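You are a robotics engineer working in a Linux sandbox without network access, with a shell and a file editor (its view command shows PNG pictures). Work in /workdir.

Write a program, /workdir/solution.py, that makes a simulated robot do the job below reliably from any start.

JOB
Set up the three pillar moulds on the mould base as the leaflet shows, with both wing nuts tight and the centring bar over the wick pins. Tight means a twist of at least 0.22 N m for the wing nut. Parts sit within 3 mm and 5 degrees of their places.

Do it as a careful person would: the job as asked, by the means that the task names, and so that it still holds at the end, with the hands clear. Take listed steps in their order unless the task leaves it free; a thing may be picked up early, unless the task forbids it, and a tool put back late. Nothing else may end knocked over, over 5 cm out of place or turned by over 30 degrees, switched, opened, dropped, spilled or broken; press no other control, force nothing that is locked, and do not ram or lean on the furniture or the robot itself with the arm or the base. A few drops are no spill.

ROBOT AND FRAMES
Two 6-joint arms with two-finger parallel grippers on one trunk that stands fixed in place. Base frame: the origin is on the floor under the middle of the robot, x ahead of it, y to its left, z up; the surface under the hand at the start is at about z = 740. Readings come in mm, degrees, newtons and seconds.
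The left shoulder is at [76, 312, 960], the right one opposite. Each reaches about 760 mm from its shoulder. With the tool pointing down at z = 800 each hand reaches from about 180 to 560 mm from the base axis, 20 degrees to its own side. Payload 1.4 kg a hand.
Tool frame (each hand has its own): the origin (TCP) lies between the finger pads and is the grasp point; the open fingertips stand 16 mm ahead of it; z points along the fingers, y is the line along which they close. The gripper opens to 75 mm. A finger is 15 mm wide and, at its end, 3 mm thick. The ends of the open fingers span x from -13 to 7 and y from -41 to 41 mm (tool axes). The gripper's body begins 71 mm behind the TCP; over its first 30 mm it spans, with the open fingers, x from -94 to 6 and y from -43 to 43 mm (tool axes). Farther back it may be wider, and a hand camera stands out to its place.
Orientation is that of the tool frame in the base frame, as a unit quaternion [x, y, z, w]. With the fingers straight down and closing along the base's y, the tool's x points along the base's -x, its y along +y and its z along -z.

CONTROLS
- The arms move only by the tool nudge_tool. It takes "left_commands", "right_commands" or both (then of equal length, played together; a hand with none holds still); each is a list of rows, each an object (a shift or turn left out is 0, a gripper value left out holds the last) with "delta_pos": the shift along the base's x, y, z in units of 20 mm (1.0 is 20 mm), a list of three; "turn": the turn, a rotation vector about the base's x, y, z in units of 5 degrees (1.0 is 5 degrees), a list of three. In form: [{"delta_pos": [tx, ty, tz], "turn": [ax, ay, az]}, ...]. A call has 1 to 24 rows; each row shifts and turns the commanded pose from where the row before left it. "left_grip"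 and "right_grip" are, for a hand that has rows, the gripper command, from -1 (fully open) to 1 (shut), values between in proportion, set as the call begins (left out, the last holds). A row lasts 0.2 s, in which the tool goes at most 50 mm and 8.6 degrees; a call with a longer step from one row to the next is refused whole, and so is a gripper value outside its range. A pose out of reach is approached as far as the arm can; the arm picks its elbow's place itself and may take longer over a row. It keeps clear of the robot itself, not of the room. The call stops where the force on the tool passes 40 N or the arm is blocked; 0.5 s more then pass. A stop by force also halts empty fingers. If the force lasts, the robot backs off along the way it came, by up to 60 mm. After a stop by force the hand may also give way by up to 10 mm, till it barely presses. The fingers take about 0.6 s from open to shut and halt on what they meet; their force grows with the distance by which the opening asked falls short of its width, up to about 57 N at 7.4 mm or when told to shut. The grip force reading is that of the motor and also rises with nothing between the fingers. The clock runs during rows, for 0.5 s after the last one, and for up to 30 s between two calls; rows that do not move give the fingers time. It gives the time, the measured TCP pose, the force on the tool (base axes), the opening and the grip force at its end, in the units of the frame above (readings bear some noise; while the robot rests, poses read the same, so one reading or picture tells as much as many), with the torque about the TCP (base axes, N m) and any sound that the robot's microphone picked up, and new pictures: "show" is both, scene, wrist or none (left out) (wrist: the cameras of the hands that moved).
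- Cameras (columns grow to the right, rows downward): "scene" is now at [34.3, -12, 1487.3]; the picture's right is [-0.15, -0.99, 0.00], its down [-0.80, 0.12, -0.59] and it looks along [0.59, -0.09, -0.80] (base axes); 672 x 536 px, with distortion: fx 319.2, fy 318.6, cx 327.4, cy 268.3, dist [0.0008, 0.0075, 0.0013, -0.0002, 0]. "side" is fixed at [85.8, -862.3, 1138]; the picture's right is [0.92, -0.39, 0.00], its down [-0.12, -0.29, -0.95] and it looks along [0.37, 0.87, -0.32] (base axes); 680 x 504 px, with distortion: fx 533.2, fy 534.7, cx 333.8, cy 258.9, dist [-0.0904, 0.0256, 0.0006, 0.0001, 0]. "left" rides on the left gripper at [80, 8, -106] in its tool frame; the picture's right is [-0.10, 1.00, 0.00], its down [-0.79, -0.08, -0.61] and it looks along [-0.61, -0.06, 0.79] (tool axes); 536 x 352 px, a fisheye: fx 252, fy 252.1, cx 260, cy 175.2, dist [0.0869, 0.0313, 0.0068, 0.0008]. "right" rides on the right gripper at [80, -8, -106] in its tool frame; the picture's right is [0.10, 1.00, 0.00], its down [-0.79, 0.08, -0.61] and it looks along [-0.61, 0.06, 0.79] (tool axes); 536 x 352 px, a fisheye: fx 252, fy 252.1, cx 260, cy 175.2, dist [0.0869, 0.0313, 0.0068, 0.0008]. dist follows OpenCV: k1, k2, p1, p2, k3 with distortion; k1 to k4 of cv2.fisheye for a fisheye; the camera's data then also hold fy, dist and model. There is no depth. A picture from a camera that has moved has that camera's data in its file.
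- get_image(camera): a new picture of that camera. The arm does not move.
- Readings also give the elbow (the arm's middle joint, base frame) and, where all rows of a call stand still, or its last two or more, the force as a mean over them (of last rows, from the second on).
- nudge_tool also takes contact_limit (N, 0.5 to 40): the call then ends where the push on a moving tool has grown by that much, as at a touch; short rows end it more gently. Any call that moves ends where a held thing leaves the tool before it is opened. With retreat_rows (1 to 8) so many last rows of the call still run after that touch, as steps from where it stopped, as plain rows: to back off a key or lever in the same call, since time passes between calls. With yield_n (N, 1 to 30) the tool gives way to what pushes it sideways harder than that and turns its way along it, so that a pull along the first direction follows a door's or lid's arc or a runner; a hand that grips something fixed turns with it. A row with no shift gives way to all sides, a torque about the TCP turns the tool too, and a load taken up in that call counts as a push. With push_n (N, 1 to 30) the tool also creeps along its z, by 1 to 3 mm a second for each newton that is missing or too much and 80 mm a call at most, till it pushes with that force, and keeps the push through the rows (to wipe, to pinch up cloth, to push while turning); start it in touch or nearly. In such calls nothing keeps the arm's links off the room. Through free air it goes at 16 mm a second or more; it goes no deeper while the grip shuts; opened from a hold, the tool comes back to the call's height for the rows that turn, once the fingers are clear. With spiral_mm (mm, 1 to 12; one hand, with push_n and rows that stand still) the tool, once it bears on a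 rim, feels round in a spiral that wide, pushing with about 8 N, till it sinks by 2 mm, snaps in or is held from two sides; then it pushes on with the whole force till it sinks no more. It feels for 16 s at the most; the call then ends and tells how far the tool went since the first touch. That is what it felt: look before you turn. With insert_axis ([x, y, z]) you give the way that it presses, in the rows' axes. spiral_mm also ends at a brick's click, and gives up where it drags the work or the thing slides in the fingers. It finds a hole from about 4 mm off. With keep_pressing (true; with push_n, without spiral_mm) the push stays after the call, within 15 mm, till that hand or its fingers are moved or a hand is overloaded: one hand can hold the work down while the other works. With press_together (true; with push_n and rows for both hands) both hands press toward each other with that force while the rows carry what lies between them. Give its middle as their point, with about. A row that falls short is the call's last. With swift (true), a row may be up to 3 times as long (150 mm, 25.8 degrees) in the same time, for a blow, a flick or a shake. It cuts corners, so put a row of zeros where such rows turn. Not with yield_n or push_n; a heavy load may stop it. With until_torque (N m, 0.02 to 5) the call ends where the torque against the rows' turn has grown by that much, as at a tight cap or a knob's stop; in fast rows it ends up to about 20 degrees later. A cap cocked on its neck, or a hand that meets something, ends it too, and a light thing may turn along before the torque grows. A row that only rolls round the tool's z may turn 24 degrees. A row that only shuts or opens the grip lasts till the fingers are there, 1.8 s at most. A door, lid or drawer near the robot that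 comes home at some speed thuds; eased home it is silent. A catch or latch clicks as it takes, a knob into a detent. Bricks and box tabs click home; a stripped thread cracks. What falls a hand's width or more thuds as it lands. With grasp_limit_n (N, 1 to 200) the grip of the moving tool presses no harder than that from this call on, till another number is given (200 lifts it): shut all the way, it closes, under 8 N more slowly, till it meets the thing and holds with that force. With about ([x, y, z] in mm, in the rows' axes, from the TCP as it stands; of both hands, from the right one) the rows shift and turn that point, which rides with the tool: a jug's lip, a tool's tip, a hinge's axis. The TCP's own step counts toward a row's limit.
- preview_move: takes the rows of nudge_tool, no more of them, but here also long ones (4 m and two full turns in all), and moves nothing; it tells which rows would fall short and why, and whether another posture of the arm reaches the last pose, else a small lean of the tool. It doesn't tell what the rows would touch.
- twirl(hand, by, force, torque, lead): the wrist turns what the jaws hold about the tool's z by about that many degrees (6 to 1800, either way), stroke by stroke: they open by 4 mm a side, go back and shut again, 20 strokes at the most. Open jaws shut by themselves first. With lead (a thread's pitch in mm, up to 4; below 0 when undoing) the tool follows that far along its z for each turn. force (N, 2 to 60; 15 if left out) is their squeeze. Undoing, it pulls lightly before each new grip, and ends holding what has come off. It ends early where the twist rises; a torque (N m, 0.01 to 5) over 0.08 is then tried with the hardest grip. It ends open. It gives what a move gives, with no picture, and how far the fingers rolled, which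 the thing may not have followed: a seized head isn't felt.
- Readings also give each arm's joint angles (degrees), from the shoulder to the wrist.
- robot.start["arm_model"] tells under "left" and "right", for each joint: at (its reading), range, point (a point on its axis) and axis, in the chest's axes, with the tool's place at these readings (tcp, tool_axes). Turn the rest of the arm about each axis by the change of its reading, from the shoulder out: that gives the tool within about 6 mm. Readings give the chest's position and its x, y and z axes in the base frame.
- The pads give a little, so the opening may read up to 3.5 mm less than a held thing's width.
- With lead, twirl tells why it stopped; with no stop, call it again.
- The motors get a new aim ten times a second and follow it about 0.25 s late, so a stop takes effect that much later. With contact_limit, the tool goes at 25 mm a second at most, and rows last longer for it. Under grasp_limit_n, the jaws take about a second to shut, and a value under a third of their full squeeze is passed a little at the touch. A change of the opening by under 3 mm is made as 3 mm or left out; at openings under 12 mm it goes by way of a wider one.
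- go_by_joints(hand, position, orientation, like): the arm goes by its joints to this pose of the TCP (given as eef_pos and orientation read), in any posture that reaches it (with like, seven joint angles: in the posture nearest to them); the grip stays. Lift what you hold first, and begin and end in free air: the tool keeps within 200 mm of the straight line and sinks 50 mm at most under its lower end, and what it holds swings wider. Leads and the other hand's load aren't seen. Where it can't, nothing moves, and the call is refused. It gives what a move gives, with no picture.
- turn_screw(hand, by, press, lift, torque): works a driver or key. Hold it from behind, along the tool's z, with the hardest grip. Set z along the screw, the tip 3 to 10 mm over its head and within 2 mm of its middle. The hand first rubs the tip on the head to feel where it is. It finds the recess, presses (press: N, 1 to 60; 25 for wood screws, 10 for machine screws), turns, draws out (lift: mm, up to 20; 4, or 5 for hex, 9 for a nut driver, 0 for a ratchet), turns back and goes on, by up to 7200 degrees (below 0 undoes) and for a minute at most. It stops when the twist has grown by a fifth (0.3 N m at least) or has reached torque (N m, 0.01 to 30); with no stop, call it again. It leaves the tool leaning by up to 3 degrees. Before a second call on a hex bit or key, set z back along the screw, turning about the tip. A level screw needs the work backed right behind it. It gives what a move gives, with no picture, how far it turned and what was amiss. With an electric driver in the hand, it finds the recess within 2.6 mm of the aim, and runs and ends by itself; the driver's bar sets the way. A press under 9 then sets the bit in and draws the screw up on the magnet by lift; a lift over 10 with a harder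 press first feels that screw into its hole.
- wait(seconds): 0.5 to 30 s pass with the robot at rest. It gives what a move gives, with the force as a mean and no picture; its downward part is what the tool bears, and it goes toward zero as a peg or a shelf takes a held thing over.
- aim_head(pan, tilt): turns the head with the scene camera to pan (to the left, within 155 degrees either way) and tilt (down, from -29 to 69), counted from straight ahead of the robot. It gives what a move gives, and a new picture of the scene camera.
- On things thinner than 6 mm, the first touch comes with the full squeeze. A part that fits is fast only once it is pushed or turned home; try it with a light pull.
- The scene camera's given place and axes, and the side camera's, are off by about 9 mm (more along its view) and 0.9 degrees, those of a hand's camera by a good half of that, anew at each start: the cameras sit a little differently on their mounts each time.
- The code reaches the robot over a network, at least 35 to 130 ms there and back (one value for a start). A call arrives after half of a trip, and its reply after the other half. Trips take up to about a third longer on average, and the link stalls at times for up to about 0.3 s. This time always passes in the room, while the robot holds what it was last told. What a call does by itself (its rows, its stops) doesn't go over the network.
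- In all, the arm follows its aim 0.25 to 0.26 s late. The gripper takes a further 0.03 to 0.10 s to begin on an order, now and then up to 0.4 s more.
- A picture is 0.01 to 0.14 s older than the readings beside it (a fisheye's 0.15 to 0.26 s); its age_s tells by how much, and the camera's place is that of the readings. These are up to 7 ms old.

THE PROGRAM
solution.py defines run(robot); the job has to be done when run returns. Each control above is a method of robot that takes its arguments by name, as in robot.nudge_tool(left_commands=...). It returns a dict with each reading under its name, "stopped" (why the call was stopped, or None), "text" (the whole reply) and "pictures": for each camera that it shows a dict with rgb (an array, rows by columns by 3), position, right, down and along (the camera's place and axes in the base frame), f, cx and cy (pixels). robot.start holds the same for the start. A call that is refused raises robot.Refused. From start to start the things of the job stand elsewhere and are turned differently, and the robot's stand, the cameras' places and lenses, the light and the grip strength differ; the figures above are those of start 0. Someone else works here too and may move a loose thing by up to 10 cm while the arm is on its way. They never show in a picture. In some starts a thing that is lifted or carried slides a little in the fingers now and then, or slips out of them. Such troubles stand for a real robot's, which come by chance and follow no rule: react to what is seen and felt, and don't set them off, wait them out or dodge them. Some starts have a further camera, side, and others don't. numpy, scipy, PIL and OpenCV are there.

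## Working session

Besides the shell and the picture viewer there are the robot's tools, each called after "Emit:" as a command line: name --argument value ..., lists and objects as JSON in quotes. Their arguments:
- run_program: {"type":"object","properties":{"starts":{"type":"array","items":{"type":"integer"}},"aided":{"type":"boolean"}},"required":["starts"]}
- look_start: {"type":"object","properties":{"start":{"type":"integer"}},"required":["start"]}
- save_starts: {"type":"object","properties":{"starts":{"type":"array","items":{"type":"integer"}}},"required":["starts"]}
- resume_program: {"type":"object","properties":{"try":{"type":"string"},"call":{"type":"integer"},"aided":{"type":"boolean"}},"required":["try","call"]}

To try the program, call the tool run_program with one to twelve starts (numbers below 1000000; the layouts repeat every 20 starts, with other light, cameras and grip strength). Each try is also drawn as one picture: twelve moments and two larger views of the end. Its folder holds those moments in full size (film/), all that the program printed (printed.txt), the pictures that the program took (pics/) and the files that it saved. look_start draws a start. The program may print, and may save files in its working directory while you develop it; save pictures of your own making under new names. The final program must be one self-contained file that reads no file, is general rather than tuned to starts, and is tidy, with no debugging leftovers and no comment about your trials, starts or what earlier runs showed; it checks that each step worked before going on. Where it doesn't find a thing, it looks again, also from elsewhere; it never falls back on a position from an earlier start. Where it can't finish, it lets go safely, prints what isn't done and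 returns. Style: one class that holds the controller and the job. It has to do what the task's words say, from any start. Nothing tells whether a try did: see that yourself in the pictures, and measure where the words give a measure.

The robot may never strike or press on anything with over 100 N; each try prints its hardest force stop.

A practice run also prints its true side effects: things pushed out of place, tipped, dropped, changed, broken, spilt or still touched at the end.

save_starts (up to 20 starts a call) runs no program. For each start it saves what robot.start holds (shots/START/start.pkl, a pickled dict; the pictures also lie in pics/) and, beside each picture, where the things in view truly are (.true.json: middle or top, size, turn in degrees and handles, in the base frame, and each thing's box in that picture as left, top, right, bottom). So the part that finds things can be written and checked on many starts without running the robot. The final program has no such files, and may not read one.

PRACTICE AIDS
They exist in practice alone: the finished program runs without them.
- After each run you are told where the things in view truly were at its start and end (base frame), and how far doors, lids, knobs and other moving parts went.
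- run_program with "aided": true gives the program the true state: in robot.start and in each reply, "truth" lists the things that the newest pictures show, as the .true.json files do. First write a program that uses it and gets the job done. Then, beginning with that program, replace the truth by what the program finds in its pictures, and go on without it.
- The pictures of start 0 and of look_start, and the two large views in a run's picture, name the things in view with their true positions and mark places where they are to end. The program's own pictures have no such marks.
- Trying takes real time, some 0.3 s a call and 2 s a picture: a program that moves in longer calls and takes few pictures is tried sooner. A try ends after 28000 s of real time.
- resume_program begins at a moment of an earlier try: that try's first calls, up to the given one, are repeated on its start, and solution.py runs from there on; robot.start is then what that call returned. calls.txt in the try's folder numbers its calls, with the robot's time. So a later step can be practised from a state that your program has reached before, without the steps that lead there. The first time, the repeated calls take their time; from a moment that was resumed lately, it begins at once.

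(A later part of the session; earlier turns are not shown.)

```bash
cd /workdir; cat src/shapes.py src/seek.py; cat devtail.py mk.py all.py st.py cl.py
```

```text
from kin import *
#--
TABLE, BOARD = 740., 749.
SIZES = {'large': (60, 28.5), 'medium': (0, 24.5), 'small': (-60, 20.5)}
HOLES = np.array([x * X for x, _ in SIZES.values()])
POST, DECK, FLOOR, SHOULDER, STUD = 106., 20., 18.5, 101.8, 116.
SEAL_FLOOR, PIN_FOOT, PITCH = 22.5, 5., 1.25
ROUND = frames(np.zeros(3), spin(Z, np.arange(0, 360, 15)))
PIN_TIP = [rod(2, -22, 0, pitch=1.5)]


def block(xs, ys, zs):
    return [np.mean(xs), np.mean(ys), np.mean(zs), np.ptp(xs) / 2, np.ptp(ys) / 2, np.ptp(zs) / 2, 0]


def drum(r, z0, z1, x=0.):
    return [x, 0, (z0 + z1) / 2, r, r, (z1 - z0) / 2, 1]


def make_thing(kind, shape, blocks, **more):
    return Bag(**{'kind': kind, 'name': kind, 'slope': np.eye(3), 'shape': shape, 'blocks': np.array(blocks, float), 'T': None,
                  'grasps': [], 'seated': False, 'failures': 0, 'phantoms': [], 'pinches': [], 'flat': False, 'footprint': None, 'sure': .6, 'push': 4, 'shake': 3, 'leans': [0], 'give': [1.2, .3, 1.2, .7, 1.5, .7], **more})


def grasp(at, tilt, width, yaw=0., pad=(-2, 0, 5), cost=0.):
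    """A way to hold a part: the pads' point lies at a point of the part, the tool leans about its closing line."""
    R = pointing(yaw, tilt)
    return Bag(T=frame(at - R @ pad, R), pad=np.array(pad, float), width=width, gape=16, touch=False, rough=False,
               twist=frame(), cost=cost + ((tilt - 8) / 25) ** 2)


def tip_grasp(at, tilt, width, yaw=0., cost=0., middle=False):
    """A grasp with the very tips, whose lowest corner comes down to the point's height."""
    x = np.interp(tilt, [-40, 0, 40], [-7, -2.5, 3] if middle else [-6.5, -1, 5.5])
    lift = max((6.5 - x) * np.sin(np.radians(tilt)), (-7.6 - x) * np.sin(np.radians(tilt)))
    return grasp(at + Z * lift, tilt, width, yaw, (x, 0, 16), cost)


def corners(part):
    return np.concatenate([s.points for s in part.shape if s.sign > 0])


def middle_of(part, T):
    return put(T, Z * np.ptp(corners(part)[:, 2]) / 2)


def resting(part, R):
    """The pose of a part that rests on the origin, turned by R."""
    T = frame(R=R)
    points = put(T, corners(part))
    return frame(-np.r_[(points.min(0) + points.max(0))[:2] / 2, points[:, 2].min()]) @ T


def screwed(axis, degrees):
    """The motions of a nut that is screwed down by these angles on an upright stud through a point."""
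    degrees = np.asarray(degrees, float)
    R = spin(Z, -degrees)
    return frames(axis - R @ axis - np.multiply.outer(degrees / 360 * PITCH, Z), R)


def make_base():
    shape = [box((-120, 120), (-41.8, 41.8), (0, DECK))]
    blocks = [block((-120, 120), (-42, 42), (0, DECK))]
    for x, r in SIZES.values():
        shape += [rod(r + 1.1, 16.75, DECK, x, sign=-1, style=None), rod(r + 1.1, 18.74, 18.75, x, sign=0, style='line'),
                  rod(2.3, 6, 16.75, x, sign=-1, style='top')]
    for x in (-POST, POST):
        shape += [rod(8.75, DECK, SHOULDER, x), rod(3.8, SHOULDER, 113.5, x)]
        blocks += [drum(9, DECK, SHOULDER, x), drum(4, SHOULDER, STUD, x)]
    return make_thing('base', shape, blocks, looks=[(0, 14, 'grey', range(0, 180, 4))])


def make_board(name, *ledges):
    sides = [((-130, 130), (-110, 110), (0, 9)), *ledges]
    return make_thing('board', [box(*s, pitch=6) for s in sides], [block(xs, ys, (0, zs[1])) for xs, ys, zs in sides], name=name,
                      looks=[(0, 5, 'wood', range(-15, 16, 3))])


def make_leaflet():
    sheet = solid([(x + t, y, z) for x, z in ((0, 0), (147, 258)) for t in (0, 2) for y in (-210, 210)], pitch=8, style='limb')
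    return make_thing('leaflet', [sheet], [block((-6, 200), (-215, 215), (-10, 305))], slope=turn(29.7 * Y), footprint=[(x, y) for x in (0, 60) for y in (-212, 212)],
                      looks=[(0, -4, 'grey', range(-24, 25, 3))])


def make_tray():
    return make_thing('tray', [box((-152, 152), (-104, 104), (0, 48), pitch=8)], [block((-160, 160), (-112, 112), (0, 58))],
                      footprint=ring(1, 0)[:, :2] * [130, 90], looks=[(0, 30, 'red', [0])], sure=.45)


def make_seal(size):
    x, r = SIZES[size]
    shape = [rod(r, 0, 13, tint='red'), rod(2.4, 0, 4, sign=-1, style=None), rod(r - 3.2, 4, 13, sign=-1, style=None)]
    grasps = [tip_grasp(np.array([0, side * (r - 1.6), 6.]), tilt, 3, middle=True) for side in (-1, 1) for tilt in (-24, -12, 0, 12, 24, 36, 46)]
    return make_thing('seal', shape, [drum(r, 0, 13)], name=size + ' seal', home=frame([x, 0, FLOOR]), same=ROUND,
                      pinches=[([(0, 0, 6)] * 2, Y, 2 * r)], grasps=grasps, rise=7, mouth=1.5, force=20, give=[2.5, .4, 1.2, 2, 2, .5], looks=[(0, 13, 'red', [0])])


def make_pin(size):
    shape = [rod(2, 0, 126)]
    grasps = [grasp(Z * z, tilt, 4, cost=(z - 70) / 8) for tilt in range(6, 67, 10) for z in (70, 85, 100)]
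    grasps += [grasp(Z * 120, tilt, 4, pad=(-2, 0, 10), cost=20) for tilt in range(0, 61, 15)]
    lying = frame(R=turn(Y * 90))
    for tilt in (-45, -33, -22, 0):
        g = tip_grasp(put(lying, Z * 85) - 2 * Z, tilt, 4, 180, cost=16)
        g.T, g.touch = inv(lying) @ g.T, True
        grasps.append(g)
    return make_thing('pin', shape, [drum(2, 0, 126)], name=size + ' wick pin', home=frame([SIZES[size][0], 0, PIN_FOOT]),
                      pinches=[([Z * 30, Z * 96], Y, 4)], flat=True, same=np.r_[ROUND, ROUND @ frame(Z * 126, turn(X * 180))], grasps=grasps, rise=31, mouth=17.5, force=200, push=22, leans=[0, 90],
                      looks=[(90, 2, 'grey', range(0, 180, 3))])


def make_tube(size):
    x, r = SIZES[size]
    shape = [rod(r - 3.55, 0, 80, style='limb'), rod(r - 5.05, 0, 80, sign=-1)]
    same = np.r_[ROUND, ROUND @ frame(Z * 80, turn(X * 180))]
    return make_thing('tube', shape, [drum(r - 4, 0, 77)], name=size + ' tube', home=frame([x, 0, SEAL_FLOOR]), same=same,
                      pinches=[([Z * 8, Z * 72], Y, 2 * r - 8)], grasps=[grasp(Z * 67, tilt, 2 * r - 8) for tilt in range(-48, 85, 12)], rise=122, mouth=9, force=15, shake=5, leans=[0, 90],
                      looks=[(0, 84, 'shade', [0]), (90, r - 6, 'grey', range(0, 180, 10)), (50, 35, 'grey', range(0, 360, 20))])


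def make_plate():
    shape = [box((-118, 118), (-28, 28), (0, 6))]
    shape += [rod(r - 6.5, 0, 6, x, sign=-1) for x, r in SIZES.values()]
    shape += [rod(4.5, 0, 6, x, sign=-1) for x in (-POST, POST)]
    grasps = [tip_grasp(np.array([x, 0, -4.]), tilt, 56, yaw, cost=12 + (x / 25) ** 2)
              for x in (-25, 0, 25) for tilt in (-15, 0, 15, 30) for yaw in (0, 180)]
    grasps += [tip_grasp(np.array([27.85, 0, 0]), tilt, 23, yaw, middle=True) for tilt in (-12, 0, 12, 24) for yaw in (90, 270)]
    return make_thing('plate', shape, [block((-118, 118), (-28, 28), (0, 6))], name='clamp plate',
                      home=frame(Z * SHOULDER), same=np.array([np.eye(4), frame(Z * 6, turn(X * 180))]), pinches=[([(-100, 0, 3), (100, 0, 3)], Y, 56)], flat=True, grasps=grasps, rise=42, mouth=14, force=40, shake=5,
                      looks=[(0, 18, 'blue', range(0, 180, 3))])


def make_bar():
    shape = [box((-76, 76), (-8, 8), (0, 12), pitch=2)]
    for x, _ in SIZES.values():
        shape += [rod(2.4, 9.4, 12, x, r1=4.5, sign=-1, style='top'), rod(2.4, 0, 9.4, x, sign=-1, style=None)]
    grasps = [tip_grasp(np.array([x, 0, 2.5]), tilt, 16, cost=(x / 40) ** 2) for x in (-30, 0, 30) for tilt in (-15, 0, 15, 30, 42)]
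    return make_thing('bar', shape, [block((-76, 76), (-8, 8), (0, 12))], name='centring bar',
                      home=frame(Z * (SHOULDER + 6)), same=ROUND[::12], pinches=[([(-68, 0, 6), (68, 0, 6)], Y, 16)], grasps=grasps, rise=36, force=200, give=[1.5, .3, 1.2, .7, 5, .7],
                      looks=[(0, z, 'wood', range(0, 180, 3)) for z in (10, 24)])


def make_nut(x):
    wing = [(7.35, .2), (14.5, 5.2), (19.3, 12), (18.7, 18.6), (12.7, 19.8), (7.8, 17.3), (5.3, 9.6)]
    shape = [solid(np.r_[ring(7.35, .1, n=24), ring(6, 10, n=24)], tint='brass', pitch=1.5)]
    shape += [solid([(side * a, y, z) for a, z in wing for y in (-1.4, 1.4)], tint='brass', pitch=1.5) for side in (-1, 1)]
    grasps = [tip_grasp(Z * 7., tilt, 39, 90) for tilt in (-12, 0, 15, 27, 38, 48, 56)]
    grasps += [tip_grasp(Z * 3., tilt, 14, cost=8, middle=True) for tilt in (0, 15, 27, 38, 48)]
    for side in (-1, 1):
        rest = frame(R=turn(X * 116 * side))
        for tilt in (-35, -30, -15, 0, 15, 30, 42, 47):
            g = tip_grasp(put(rest, Z * 15) - 3 * Z, tilt, 39, 90)
            g.T, g.touch, g.cost = inv(rest) @ g.T, True, g.cost / 3
            grasps.append(g)
    return make_thing('nut', shape, [drum(7.5, 0, 10), block((-19.7, 19.7), (-1.5, 1.5), (3, 20))],
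                      name='wing nut', home=frame([x, 0, STUD]), same=ROUND[::12], pinches=[([Z * 13, Z * 16], X, 39), ([Z * 8] * 2, Z, 19), ([Z * 4] * 2, Y, 14)], flat=True, grasps=grasps, rise=12, mouth=1, force=25, tight=False, leans=[0, 116],
                      footprint=ring(12, 0)[:, :2], sure=.35, looks=[(0, 8, 'gold', [0])])
from shapes import *
#--
CELL = 2.
GROUND = np.dstack(np.meshgrid(np.arange(150, 900, CELL), np.arange(-820, 640, CELL)))


def colour_cast(pic):
    """The camera's colour cast, judged by the table top, which is the greenest wide thing in sight."""
    v = make_view(pic)
    uv = pixel(v, np.insert(GROUND[::5, ::5].reshape(-1, 2), 2, TABLE, axis=1))
    colours = sample(cv2.blur(v.rgb.astype(np.float32), (5, 5)), uv[((uv > 3) & (uv < v.size - 4)).all(1)])
    colours = colours[(colours.max(1) > 70) & (colours.max(1) < 245)]
    colours /= colours.sum(1, keepdims=True)
    order = np.argsort(colours[:, 1] - colours[:, 0])
    return np.median(colours[order[len(order) * 7 // 10:]], 0) / [.322, .347, .331]


def chart(views, z, tint):
    """The views laid on the level z and merged into one map of a tint and of the edges' direction."""
    P = np.insert(GROUND, 2, z, axis=2)
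    total, weights = 0, .05
    for v in views:
        uv = pixel(v, P)
        sight = v.T[:3, 3] - P
        weight = sample(np.pad(v.free[2:-2, 2:-2], 2), uv) * np.clip(400 * sight[..., 2] / (sight * sight).sum(2), 0, 1) ** 2
        total = total + np.dstack([sample(tint_map(v, tint).clip(0, 1), uv), grain(sample(v.channels[..., :3], uv))]) * weight[..., None]
        weights = weights + weight[..., None]
    field = (total / weights).astype(np.float32)
    if tint in ('red', 'gold'):
        field[..., 1:] *= np.minimum(2 * cv2.dilate(field[..., 0], np.ones((9, 9))), 1)[..., None]
    return field


def matches(field, footprint, yaws, zone, count):
    """The places in a zone, with their turns, at which a footprint fits a chart best."""
    half = int(np.linalg.norm(footprint, axis=1).max() / CELL) + 8
    scores = []
    for yaw in yaws:
        mask = np.zeros((2 * half + 1,) * 2, np.uint8)
        corners = (footprint @ spin(Z, yaw)[:2, :2].T / CELL + half) * 16
        cv2.fillConvexPoly(mask, cv2.convexHull(corners.astype(np.int32)), 255, cv2.LINE_AA, 4)
        band = cv2.dilate(mask, cv2.getStructuringElement(cv2.MORPH_ELLIPSE, (13, 13))) - mask
        edges = grain(cv2.GaussianBlur(mask / 4., (0, 0), .8))
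        kernel = np.dstack([mask / mask.sum() - .7 * band / band.sum(), edges * 2 / np.linalg.norm(edges, axis=2).sum()])
        scores.append(sum(cv2.filter2D(field[..., i], -1, kernel[..., i], borderType=cv2.BORDER_CONSTANT) for i in range(3)))
    best, turns = np.max(scores, 0), np.argmax(scores, 0)
    peaks = np.argwhere(zone & (best > .25) & (best == cv2.dilate(best, np.ones((11, 11)))))
    peaks = peaks[np.argsort(-best[tuple(peaks.T)])[:count]]
    return [(best[i, j], frame([*GROUND[i, j], 0], spin(Z, yaws[turns[i, j]]))) for i, j in peaks]
import pickle, base64, time as _time, traceback
np.set_printoptions(precision=1, suppress=True, linewidth=200)
LOG, FITS, PICS, BEAR, CALLS, SNAPS = [], [], [], [], [], []
_fit = fit
def fit(views, shape, T, doubt, others=(), reaches=(5, 3, 2, 2), prior=None, **k):
    k['reaches'] = reaches
    if prior is not None: k['prior'] = prior
    f = _fit(views, shape, T, doubt, others, **k)
    m = Dev.me
    name = next((t.name for t in m.things if t.shape is shape), 'tip')
    FITS.append(dict(name=name, views=[(getattr(v,'n',-1), getattr(v,'side',''), v.T) for v in views], free=[np.packbits(v.free) for v in views] if len(views)<3 else None, T0=k.get('prior', T), T1=T, T=f.T, score=f.score, seen=f.seen, doubt=doubt, k=k,
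                     others=[(next((t.name for t in m.things if t.shape is s), '?'), at) for s, at in others]))
    if np.ravel(doubt)[0] != 20: LOG.append(f"   fit#{len(FITS)-1} {name} pic{[getattr(v,'n',-1) for v in views]} score {f.score:.2f} seen {f.seen:.0f} d {gap(f.T, k.get('prior', T))}")
    return f
class Spy:
    def __init__(s, robot): s.r, s.start, s.Refused, s.n, s.last = robot, robot.start, robot.Refused, 0, None
    def __getattr__(s, name):
        def f(**k):
            r = getattr(s.r, name)(**k); s.n += 1; s.last = r
            if name != 'get_image': CALLS.append((s.n, name, k, {a: b for a, b in r.items() if a not in ('pictures', 'truth')}))
            side = k.get('hand') or k.get('camera') or ('left' if 'left_commands' in k else 'right')
            if name != 'get_image' and side in ('left', 'right'):
                LOG.append(f"{s.n} {r['time']} {name[:5]} {side[0]} n{len(k.get(side+'_commands',[]))} { {a:b for a,b in k.items() if 'commands' not in a} or ''} {np.array(r[side+'_eef_pos'])} F{np.array(r[side+'_force'])} o{r[side+'_opening']} {r['stopped'] or ''}"
                           + ''.join(' | ' + l for l in r['text'].split('\n') if not l.startswith(('time','left_','right_','chest','head pan','left joints','right joints'))))
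            return r
        return f
def truth_pose(t, h):
    R = turn(Z * t['yaw'])
    if t['tilt'] > 45 and 'tube' in t['name']: R = R @ turn((X if t['tilt'] > 80 else -Y) * t['tilt'])
    return frame(t['centre'], R) @ frame(-Z * h / 2)
def tilt_of(T): return int(np.degrees(np.arccos(np.clip(T[2, 2], -1, 1))).round())
class Dev(Moulds):
    def __init__(self, robot):
        Dev.me = self; self.truth = []; super().__init__(Spy(robot))
    def note(self, *a): LOG.append('>> ' + ' '.join(str(x) for x in a))
    def tr(self, p, L=None):
        c = middle_of(p, p.T) if p.T is not None else np.zeros(3); L = [t for t in L or self.truth or [] if t['name'].replace('mould ', '') in p.name]
        return L and (lambda t: (t['centre'], t['yaw'], t['tilt']))(min(L, key=lambda t: np.linalg.norm(t['centre'] - c)))
    def est(self, p): return None if p.T is None else (middle_of(p, p.T).round().tolist(), int(angle(Z, X, p.T[:3, 0])), tilt_of(p.T))
    def snap(self, arm):
        v = super().snap(arm); v.n, v.side = self.robot.n, arm.side; PICS.append(v.n); SNAPS.append(dict(n=v.n, side=arm.side, T=v.T, q=arm.q, play=arm.play, read=reading(self.now, arm.side), opening=self.now[arm.side + '_opening'], truth=self.robot.last.get('truth')))
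        self.truth = self.robot.last.get('truth'); return v
    def look(self, arm, at, *a):
        was = [t.T for t in self.landmarks]; v = super().look(arm, at, *a)
        for t, T in zip(self.landmarks, was):
            if t.T is not T: self.note('MOVED', t.name, gap(t.T, T), [(x['centre'], x['yaw']) for x in self.truth or [] if x['name'].endswith(t.name)])
        return v
    def survey(self, afresh):
        n = len(SNAPS); self.note('SURVEY', afresh, [p.name for p in self.parts if p.T is None]); super().survey(afresh)
        L = [t for s in SNAPS[n:] for t in s['truth'] or []]
        for p in self.parts:
            if not p.seated: self.note('  found', p.name, self.est(p), self.tr(p, L))
    def inspect(self, p):
        try: super().inspect(p)
        finally: self.note('INSPECT', p.name, self.est(p), self.tr(p))
    def check_hold(self, arm, v):
        super().check_hold(arm, v); self.note('HOLD', gap(arm.held.T, arm.held.first), self.est(arm.held.part), self.tr(arm.held.part))
    def plan(self, part):
        m = super().plan(part); self.note('PLAN', part.name, m.arm.side, 'cost %.1f' % m.cost, 'final', m.final, 'grasp', next((i for i, g in enumerate(part.grasps) if g is m.grasp), f'rough{m.grasp.width}/{m.grasp.pad[2]:.0f}'), m.start[:3, 3], m.end[:3, 3], 'tilts', 180 - tilt_of(m.start @ m.grasp.T), 180 - tilt_of(m.end @ m.grasp.T), tilt_of(m.end)); return m
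    def miss(self, label, arm, T): self.note(label, gap(self.pose(arm) @ arm.held.T, T), self.now[arm.side + '_force'])
    def hover(self, arm, T, h): super().hover(arm, T, h); self.miss('hover', arm, T)
    def lower(self, arm, T, *a): super().lower(arm, T, *a); self.miss('lower', arm, T)
    def press(self, arm, T, *a): super().press(arm, T, *a); self.miss('press', arm, T)
    def push_home(self, arm, T):
        r = super().push_home(arm, T); self.miss(f'PUSH {r}', arm, T); self.note('  is', self.tr(arm.held.part)); return r
    def thread(self, arm, T):
        r = super().thread(arm, T); self.miss(f'THREAD {r}', arm, T); return r
    def seat(self, arm, T):
        p = arm.held.part
        try: super().seat(arm, T)
        finally: self.note('SEAT', p.name, p.seated, self.est(p), self.tr(p))
    def stroke(self, nut):
        r = super().stroke(nut); self.note('STROKE', r, self.est(nut), self.tr(nut)); return r
    def tips(self, views):
        r = super().tips(views); b = next((t for t in self.truth or [] if t['name'] == 'mould base'), None); L = [t for t in self.truth or [] if t['name'] == 'wick pin']
        true = b and sorted((put(inv(frame(b['centre'], turn(Z * b['yaw']))), t['centre'])[:2].round(1).tolist(), t['tilt']) for t in L)[::-1]
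        self.note('TIPS', *put(inv(self.base.T), r) - [[x, 0, 131] for x in (60, 0, -60)], 'true mid', true); return r
    def line(self, arm, T, step=8., **k):
        r = super().line(arm, T, step, **k)
        if arm.held and arm.held.part is self.bar and step == 3: self.note('  bar', gap(self.pose(arm) @ arm.held.T, T @ arm.held.T), self.now[arm.side + '_force'], self.rel(self.bar))
        return r
    def slip_on(self, arm, T):
        r = super().slip_on(arm, T); self.miss(f'SLIP {r}', arm, T); self.note('  is', self.rel(self.bar)); return r
    def rel(self, p):
        b = next((t for t in self.robot.last.get('truth') or self.truth or [] if t['name'] == 'mould base'), None); t = self.tr(p, self.robot.last.get('truth'))
        return b and t and (put(inv(frame([*b['centre'][:2], 740], turn(Z * b['yaw']))), t[0]), t[1] - b['yaw'], t[2])
    def seat_bar(self, arm, T):
        try: super().seat_bar(arm, T)
        finally: self.note('SEAT bar', self.bar.seated, self.bar.T is not None and gap(inv(self.base.T) @ self.bar.T, self.bar.home), self.rel(self.bar))
    def persist(self, part, step, done):
        if done(): return
        def wrapped(p):
            try: step(p)
            except Setback as e: self.note('SETBACK', p.name, e, 'call', self.robot.n); raise
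        super().persist(part, wrapped, done); self.mark(part.name)
    def state(self):
        return pickle.dumps(dict(n=self.robot.n, errors=self.errors, changed=self.changed, slots=self.slots, things=[{k: v for k, v in vars(t).items() if k in ('T', 'seated', 'tight')} for t in self.things],
                                 arms=[{k: v for k, v in vars(a).items() if k not in ('marks', 'sights', 'held', 'view')} for a in self.arms]))
    def restore(self, s):
        self.robot.n, self.errors, self.changed = s['n'], s['errors'], s['changed']
        self.slots = s.get('slots', self.slots)
        for t, d in zip(self.things, s['things']): vars(t).update(d)
        for a, d in zip(self.arms, s['arms']): vars(a).update(d)
    def mark(self, label):
        self.call('wait', seconds=.5); LOG.append(f'== MARK {label} call {self.robot.n} t {self.now["time"]}'); open(f'state{self.robot.n}.pkl', 'wb').write(self.state()); open('log.txt', 'w').write('\n'.join(LOG) + '\n')
    def get_ready(self):
        if not STATES: super().get_ready(); self.mark('calibrated')
def run(robot):
    t0 = _time.time()
    if STATES:
        robot.start = {**pickle.loads(base64.b64decode(STATES['start'])), **{k: v for k, v in robot.start.items() if k != 'pictures'}}
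        for p in robot.start['pictures'].values(): p['rgb'] = np.full((352, 536, 3), 100, np.uint8)
    open('start.pkl', 'wb').write(pickle.dumps({**robot.start, 'truth': None, 'pictures': {c: {k: v for k, v in p.items() if k != 'rgb'} for c, p in robot.start['pictures'].items()}}))
    m = Dev(robot)
    if STATES: m.restore(pickle.loads(base64.b64decode(STATES['state'])))
    try:
        script(m)
    except Exception:
        print(traceback.format_exc()[-500:])
    open('log.txt', 'w').write('\n'.join(LOG) + '\n'); pickle.dump(FITS, open('fits.pkl', 'wb')); pickle.dump(CALLS, open('calls.pkl', 'wb')); pickle.dump(SNAPS, open('snaps.pkl', 'wb')); pickle.dump(PICS, open('picnums.pkl', 'wb'))
    print('calls', m.robot.n, 'real', round(_time.time() - t0), 'cpu', round(_time.process_time()))
# mk.py [script.py [run call]]
import sys,base64
def body(f):
    t=open(f).read(); return (t.split('#--\n',1)[1] if '#--\n' in t else t).strip('\n')
main='\n\n\n'.join(body('src/'+f+'.py') for f in ('vis','kin','shapes','seek','ctl'))+'\n\n'+body('src/find.py')+'\n\n'+body('src/job.py')+'\n'
open('core.py','w').write(main)
if len(sys.argv)>1:
    st='STATES = {}'
    if len(sys.argv)>2:
        b=lambda f:base64.b64encode(open(f'runs/{sys.argv[2]}/{f}.pkl','rb').read()).decode()
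        st=f"STATES = dict(state='{b('state'+sys.argv[3])}', start='{b('start')}')"
    main+='\n\n'+st+'\n'+body('devtail.py')+'\n'+body(sys.argv[1])+'\n'
open('solution.py','w').write(main)
def script(m):
    m.run()
# st.load(run, call) -> Dev with the state of that MARK, built on the present sources
import subprocess,sys,pickle,numpy as np,shutil,os
from types import SimpleNamespace as Bag
def body(f):
    t=open(f).read(); return (t.split('#--\n',1)[1] if '#--\n' in t else t).strip('\n')
open('devsol.py','w').write('\n\n\n'.join(body('src/'+f+'.py') for f in ('vis','kin','shapes','seek','ctl'))+'\n\n'+body('src/find.py')+'\n\n'+body('src/job.py')+'\nSTATES={}\n'+body('devtail.py'))
import devsol as S
from devsol import *
def load(run,call):
    st=pickle.load(open(f'runs/{run}/start.pkl','rb'))
    for p in st['pictures'].values(): p['rgb']=np.full((352,536,3),100,np.uint8)
    m=S.Dev(Bag(start=st,Refused=KeyError)); m.restore(pickle.load(open(f'runs/{run}/state{call}.pkl','rb'))); return m
def fits(run): return pickle.load(open(f'runs/{run}/fits.pkl','rb'))
import pickle,sys,numpy as np
np.set_printoptions(precision=1,suppress=True,linewidth=200)
C={c[0]:c for c in pickle.load(open(f'runs/{sys.argv[1]}/calls.pkl','rb'))}
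for n in range(int(sys.argv[2]),int(sys.argv[3])+1):
    if n not in C: continue
    _,name,k,r=C[n]
    for s in ('left','right'):
        if s+'_commands' in k:
            rows=k[s+'_commands']; d=np.array([x.get('delta_pos',[0,0,0]) for x in rows])*20; t=np.array([x.get('turn',[0,0,0]) for x in rows])*5
            print(n,r['time'],s,len(rows),'sum',d.sum(0),t.sum(0),'->',np.array(r[s+'_eef_pos']),np.array(r[s+'_joint angles']),'F',r[s+'_force'],'T',r[s+'_ft_torque'],r[s+'_opening'],r[s+'_gripper_force'],r['stopped'] or '')
            if len(sys.argv)>4: print(r['text'])
```

```bash
cd /workdir; ls runs/045_start2 | head -40; grep -n "^>>\|^==" runs/045_start2/log.txt | sed -n '/MARK wing nut call 825/,$p' | cut -c1-220 | head -50
```

```text
calls.pkl
calls.txt
film
film.png
fits.pkl
log.txt
picnums.pkl
pics
printed.txt
snaps.pkl
solution.py
start.pkl
state174.pkl
state218.pkl
state316.pkl
state369.pkl
state421.pkl
state477.pkl
state538.pkl
state583.pkl
state624.pkl
state674.pkl
state750.pkl
state825.pkl
state98.pkl
1681:== MARK wing nut call 825 t 1301.1
1700:>> SETBACK wing nut stopped in row 6 (right hand): the force on the tool passed its limit at 40 N (the readings are from after the stop); the commanded pose is now the measured one call 840
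1723:>> INSPECT wing nut ([505.0, -70.0, 863.0], 161, 3) ([510.0, -71.0, 865.0], -17.0, 0)
1742:>> STROKE False ([504.0, -70.0, 863.0], -144, 0) ([510.0, -71.0, 865.0], -17.0, 0)
1760:>> STROKE False ([504.0, -70.0, 863.0], -67, 0) ([510.0, -71.0, 865.0], -146.0, 0)
1793:>> STROKE False ([504.0, -70.0, 862.0], -65, 0) ([510.0, -71.0, 864.0], 91.0, 0)
1814:>> SETBACK wing nut stopped in row 6 (right hand): the force on the tool passed its limit at 40 N (the readings are from after the stop); the commanded pose is now the measured one call 921
1839:>> INSPECT wing nut ([507.0, -69.0, 859.0], -77, 0) ([520.0, -65.0, 863.0], 104.0, 0)
1840:>> PLAN wing nut right cost -6.5 final False grasp rough39/16 [506.7 -69.4 849.1] [ 525.3 -221.1  739.9] tilts 27 27 0
1860:>> SETBACK wing nut it slipped out of the fingers call 941
1861:>> SURVEY False ['wing nut']
1906:>>   found wing nut None ([308.0, -64.0, 865.0], 161.0, 0)
1907:>>   found centring bar ([453.0, -560.0, 750.0], 87, 4) ([463.0, -561.0, 751.0], 87.0, 4)
1908:>> SURVEY True ['wing nut']
1976:>> MOVED base [ 9.6 -2.4  0.   0.   0.   4.4] [([414.0, -64.0, 798.0], 180.0)]
1994:>>   found wing nut None ([308.0, -64.0, 865.0], 161.0, 0)
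1995:>>   found centring bar ([454.0, -562.0, 750.0], 87, 6) ([463.0, -561.0, 751.0], 87.0, 4)
1996:>> SURVEY True ['wing nut']
2076:>>   found wing nut None ([308.0, -64.0, 865.0], 161.0, 0)
2077:>>   found centring bar ([453.0, -562.0, 750.0], 87, 6) ([463.0, -561.0, 751.0], 87.0, 4)
2078:>> SURVEY True ['wing nut']
2157:>>   found wing nut None ([308.0, -64.0, 865.0], 161.0, 0)
2158:>>   found centring bar ([453.0, -562.0, 750.0], 87, 5) ([463.0, -561.0, 751.0], 87.0, 4)
```

```bash
cd /workdir; for r in runs/04[45]_*; do echo $r $(grep -c "SETBACK" $r/log.txt) $(grep "== MARK" $r/log.txt | tail -1); grep SETBACK $r/log.txt | cut -c12-90 | sed 's/call [0-9]*//' | sort | uniq -c; done
```

```text
runs/044_start0 1 == MARK centring bar call 1292 t 2131.6
      1 clamp plate things are not where they were 
runs/044_start1 16 == MARK wing nut call 1099 t 1828.6
     14 centring bar it does not go over the pins 
      1 centring bar it does not sit in its place 
      1 centring bar the fingers did not close on it 
runs/044_start11 11 == MARK centring bar call 1581 t 2586.2
     11 small seal no grasp is in reach 
runs/044_start15 6 == MARK centring bar call 1506 t 2534.7
      1 large tube things are not where they were 
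      4 small seal no grasp is in reach 
      1 small tube it slipped out of the fingers 
runs/044_start19 3 == MARK centring bar call 1529 t 2598.5
      1 small seal things are not where they were 
      1 wing nut it has turned in the fingers 
      1 wing nut it slipped out of the fingers 
runs/044_start2 1 == MARK medium seal call 228 t 385.1
      1 small seal things are not where they were 
runs/045_start1 0 == MARK centring bar call 1196 t 1996.6
runs/045_start13 7 == MARK calibrated call 98 t 180.4
      7 large seal the pose is out of reach 
runs/045_start14 0 == MARK centring bar call 1156 t 1967.9
runs/045_start16 4 == MARK wing nut call 776 t 1283.2
      1 wing nut it has turned in the fingers 
      1 wing nut it is not where it was 
      1 wing nut it slipped out of the fingers 
      1 wing nut the fingers did not close on it 
runs/045_start17 3 == MARK wing nut call 967 t 1595.7
      1 wing nut it slipped out of the fingers 
      1 wing nut stopped in row 17 (left hand): the held thing left the tool; the comma
      1 wing nut things are not where they were 
runs/045_start18 2 == MARK centring bar call 1418 t 2367.7
      2 centring bar it is not where it was 
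runs/045_start2 5 == MARK wing nut call 825 t 1301.1
      1 small seal it is not where it was 
      1 small seal things are not where they were 
      1 wing nut it slipped out of the fingers 
      2 wing nut stopped in row 6 (right hand): the force on the tool passed its limit 
runs/045_start4 0 == MARK centring bar call 1384 t 2303.0
runs/045_start6 2 == MARK large tube call 493 t 781.3
      1 medium tube it does not sit in its place 
      1 medium tube things are not where they were 
runs/045_start8 0 == MARK centring bar call 1185 t 1981.8
```

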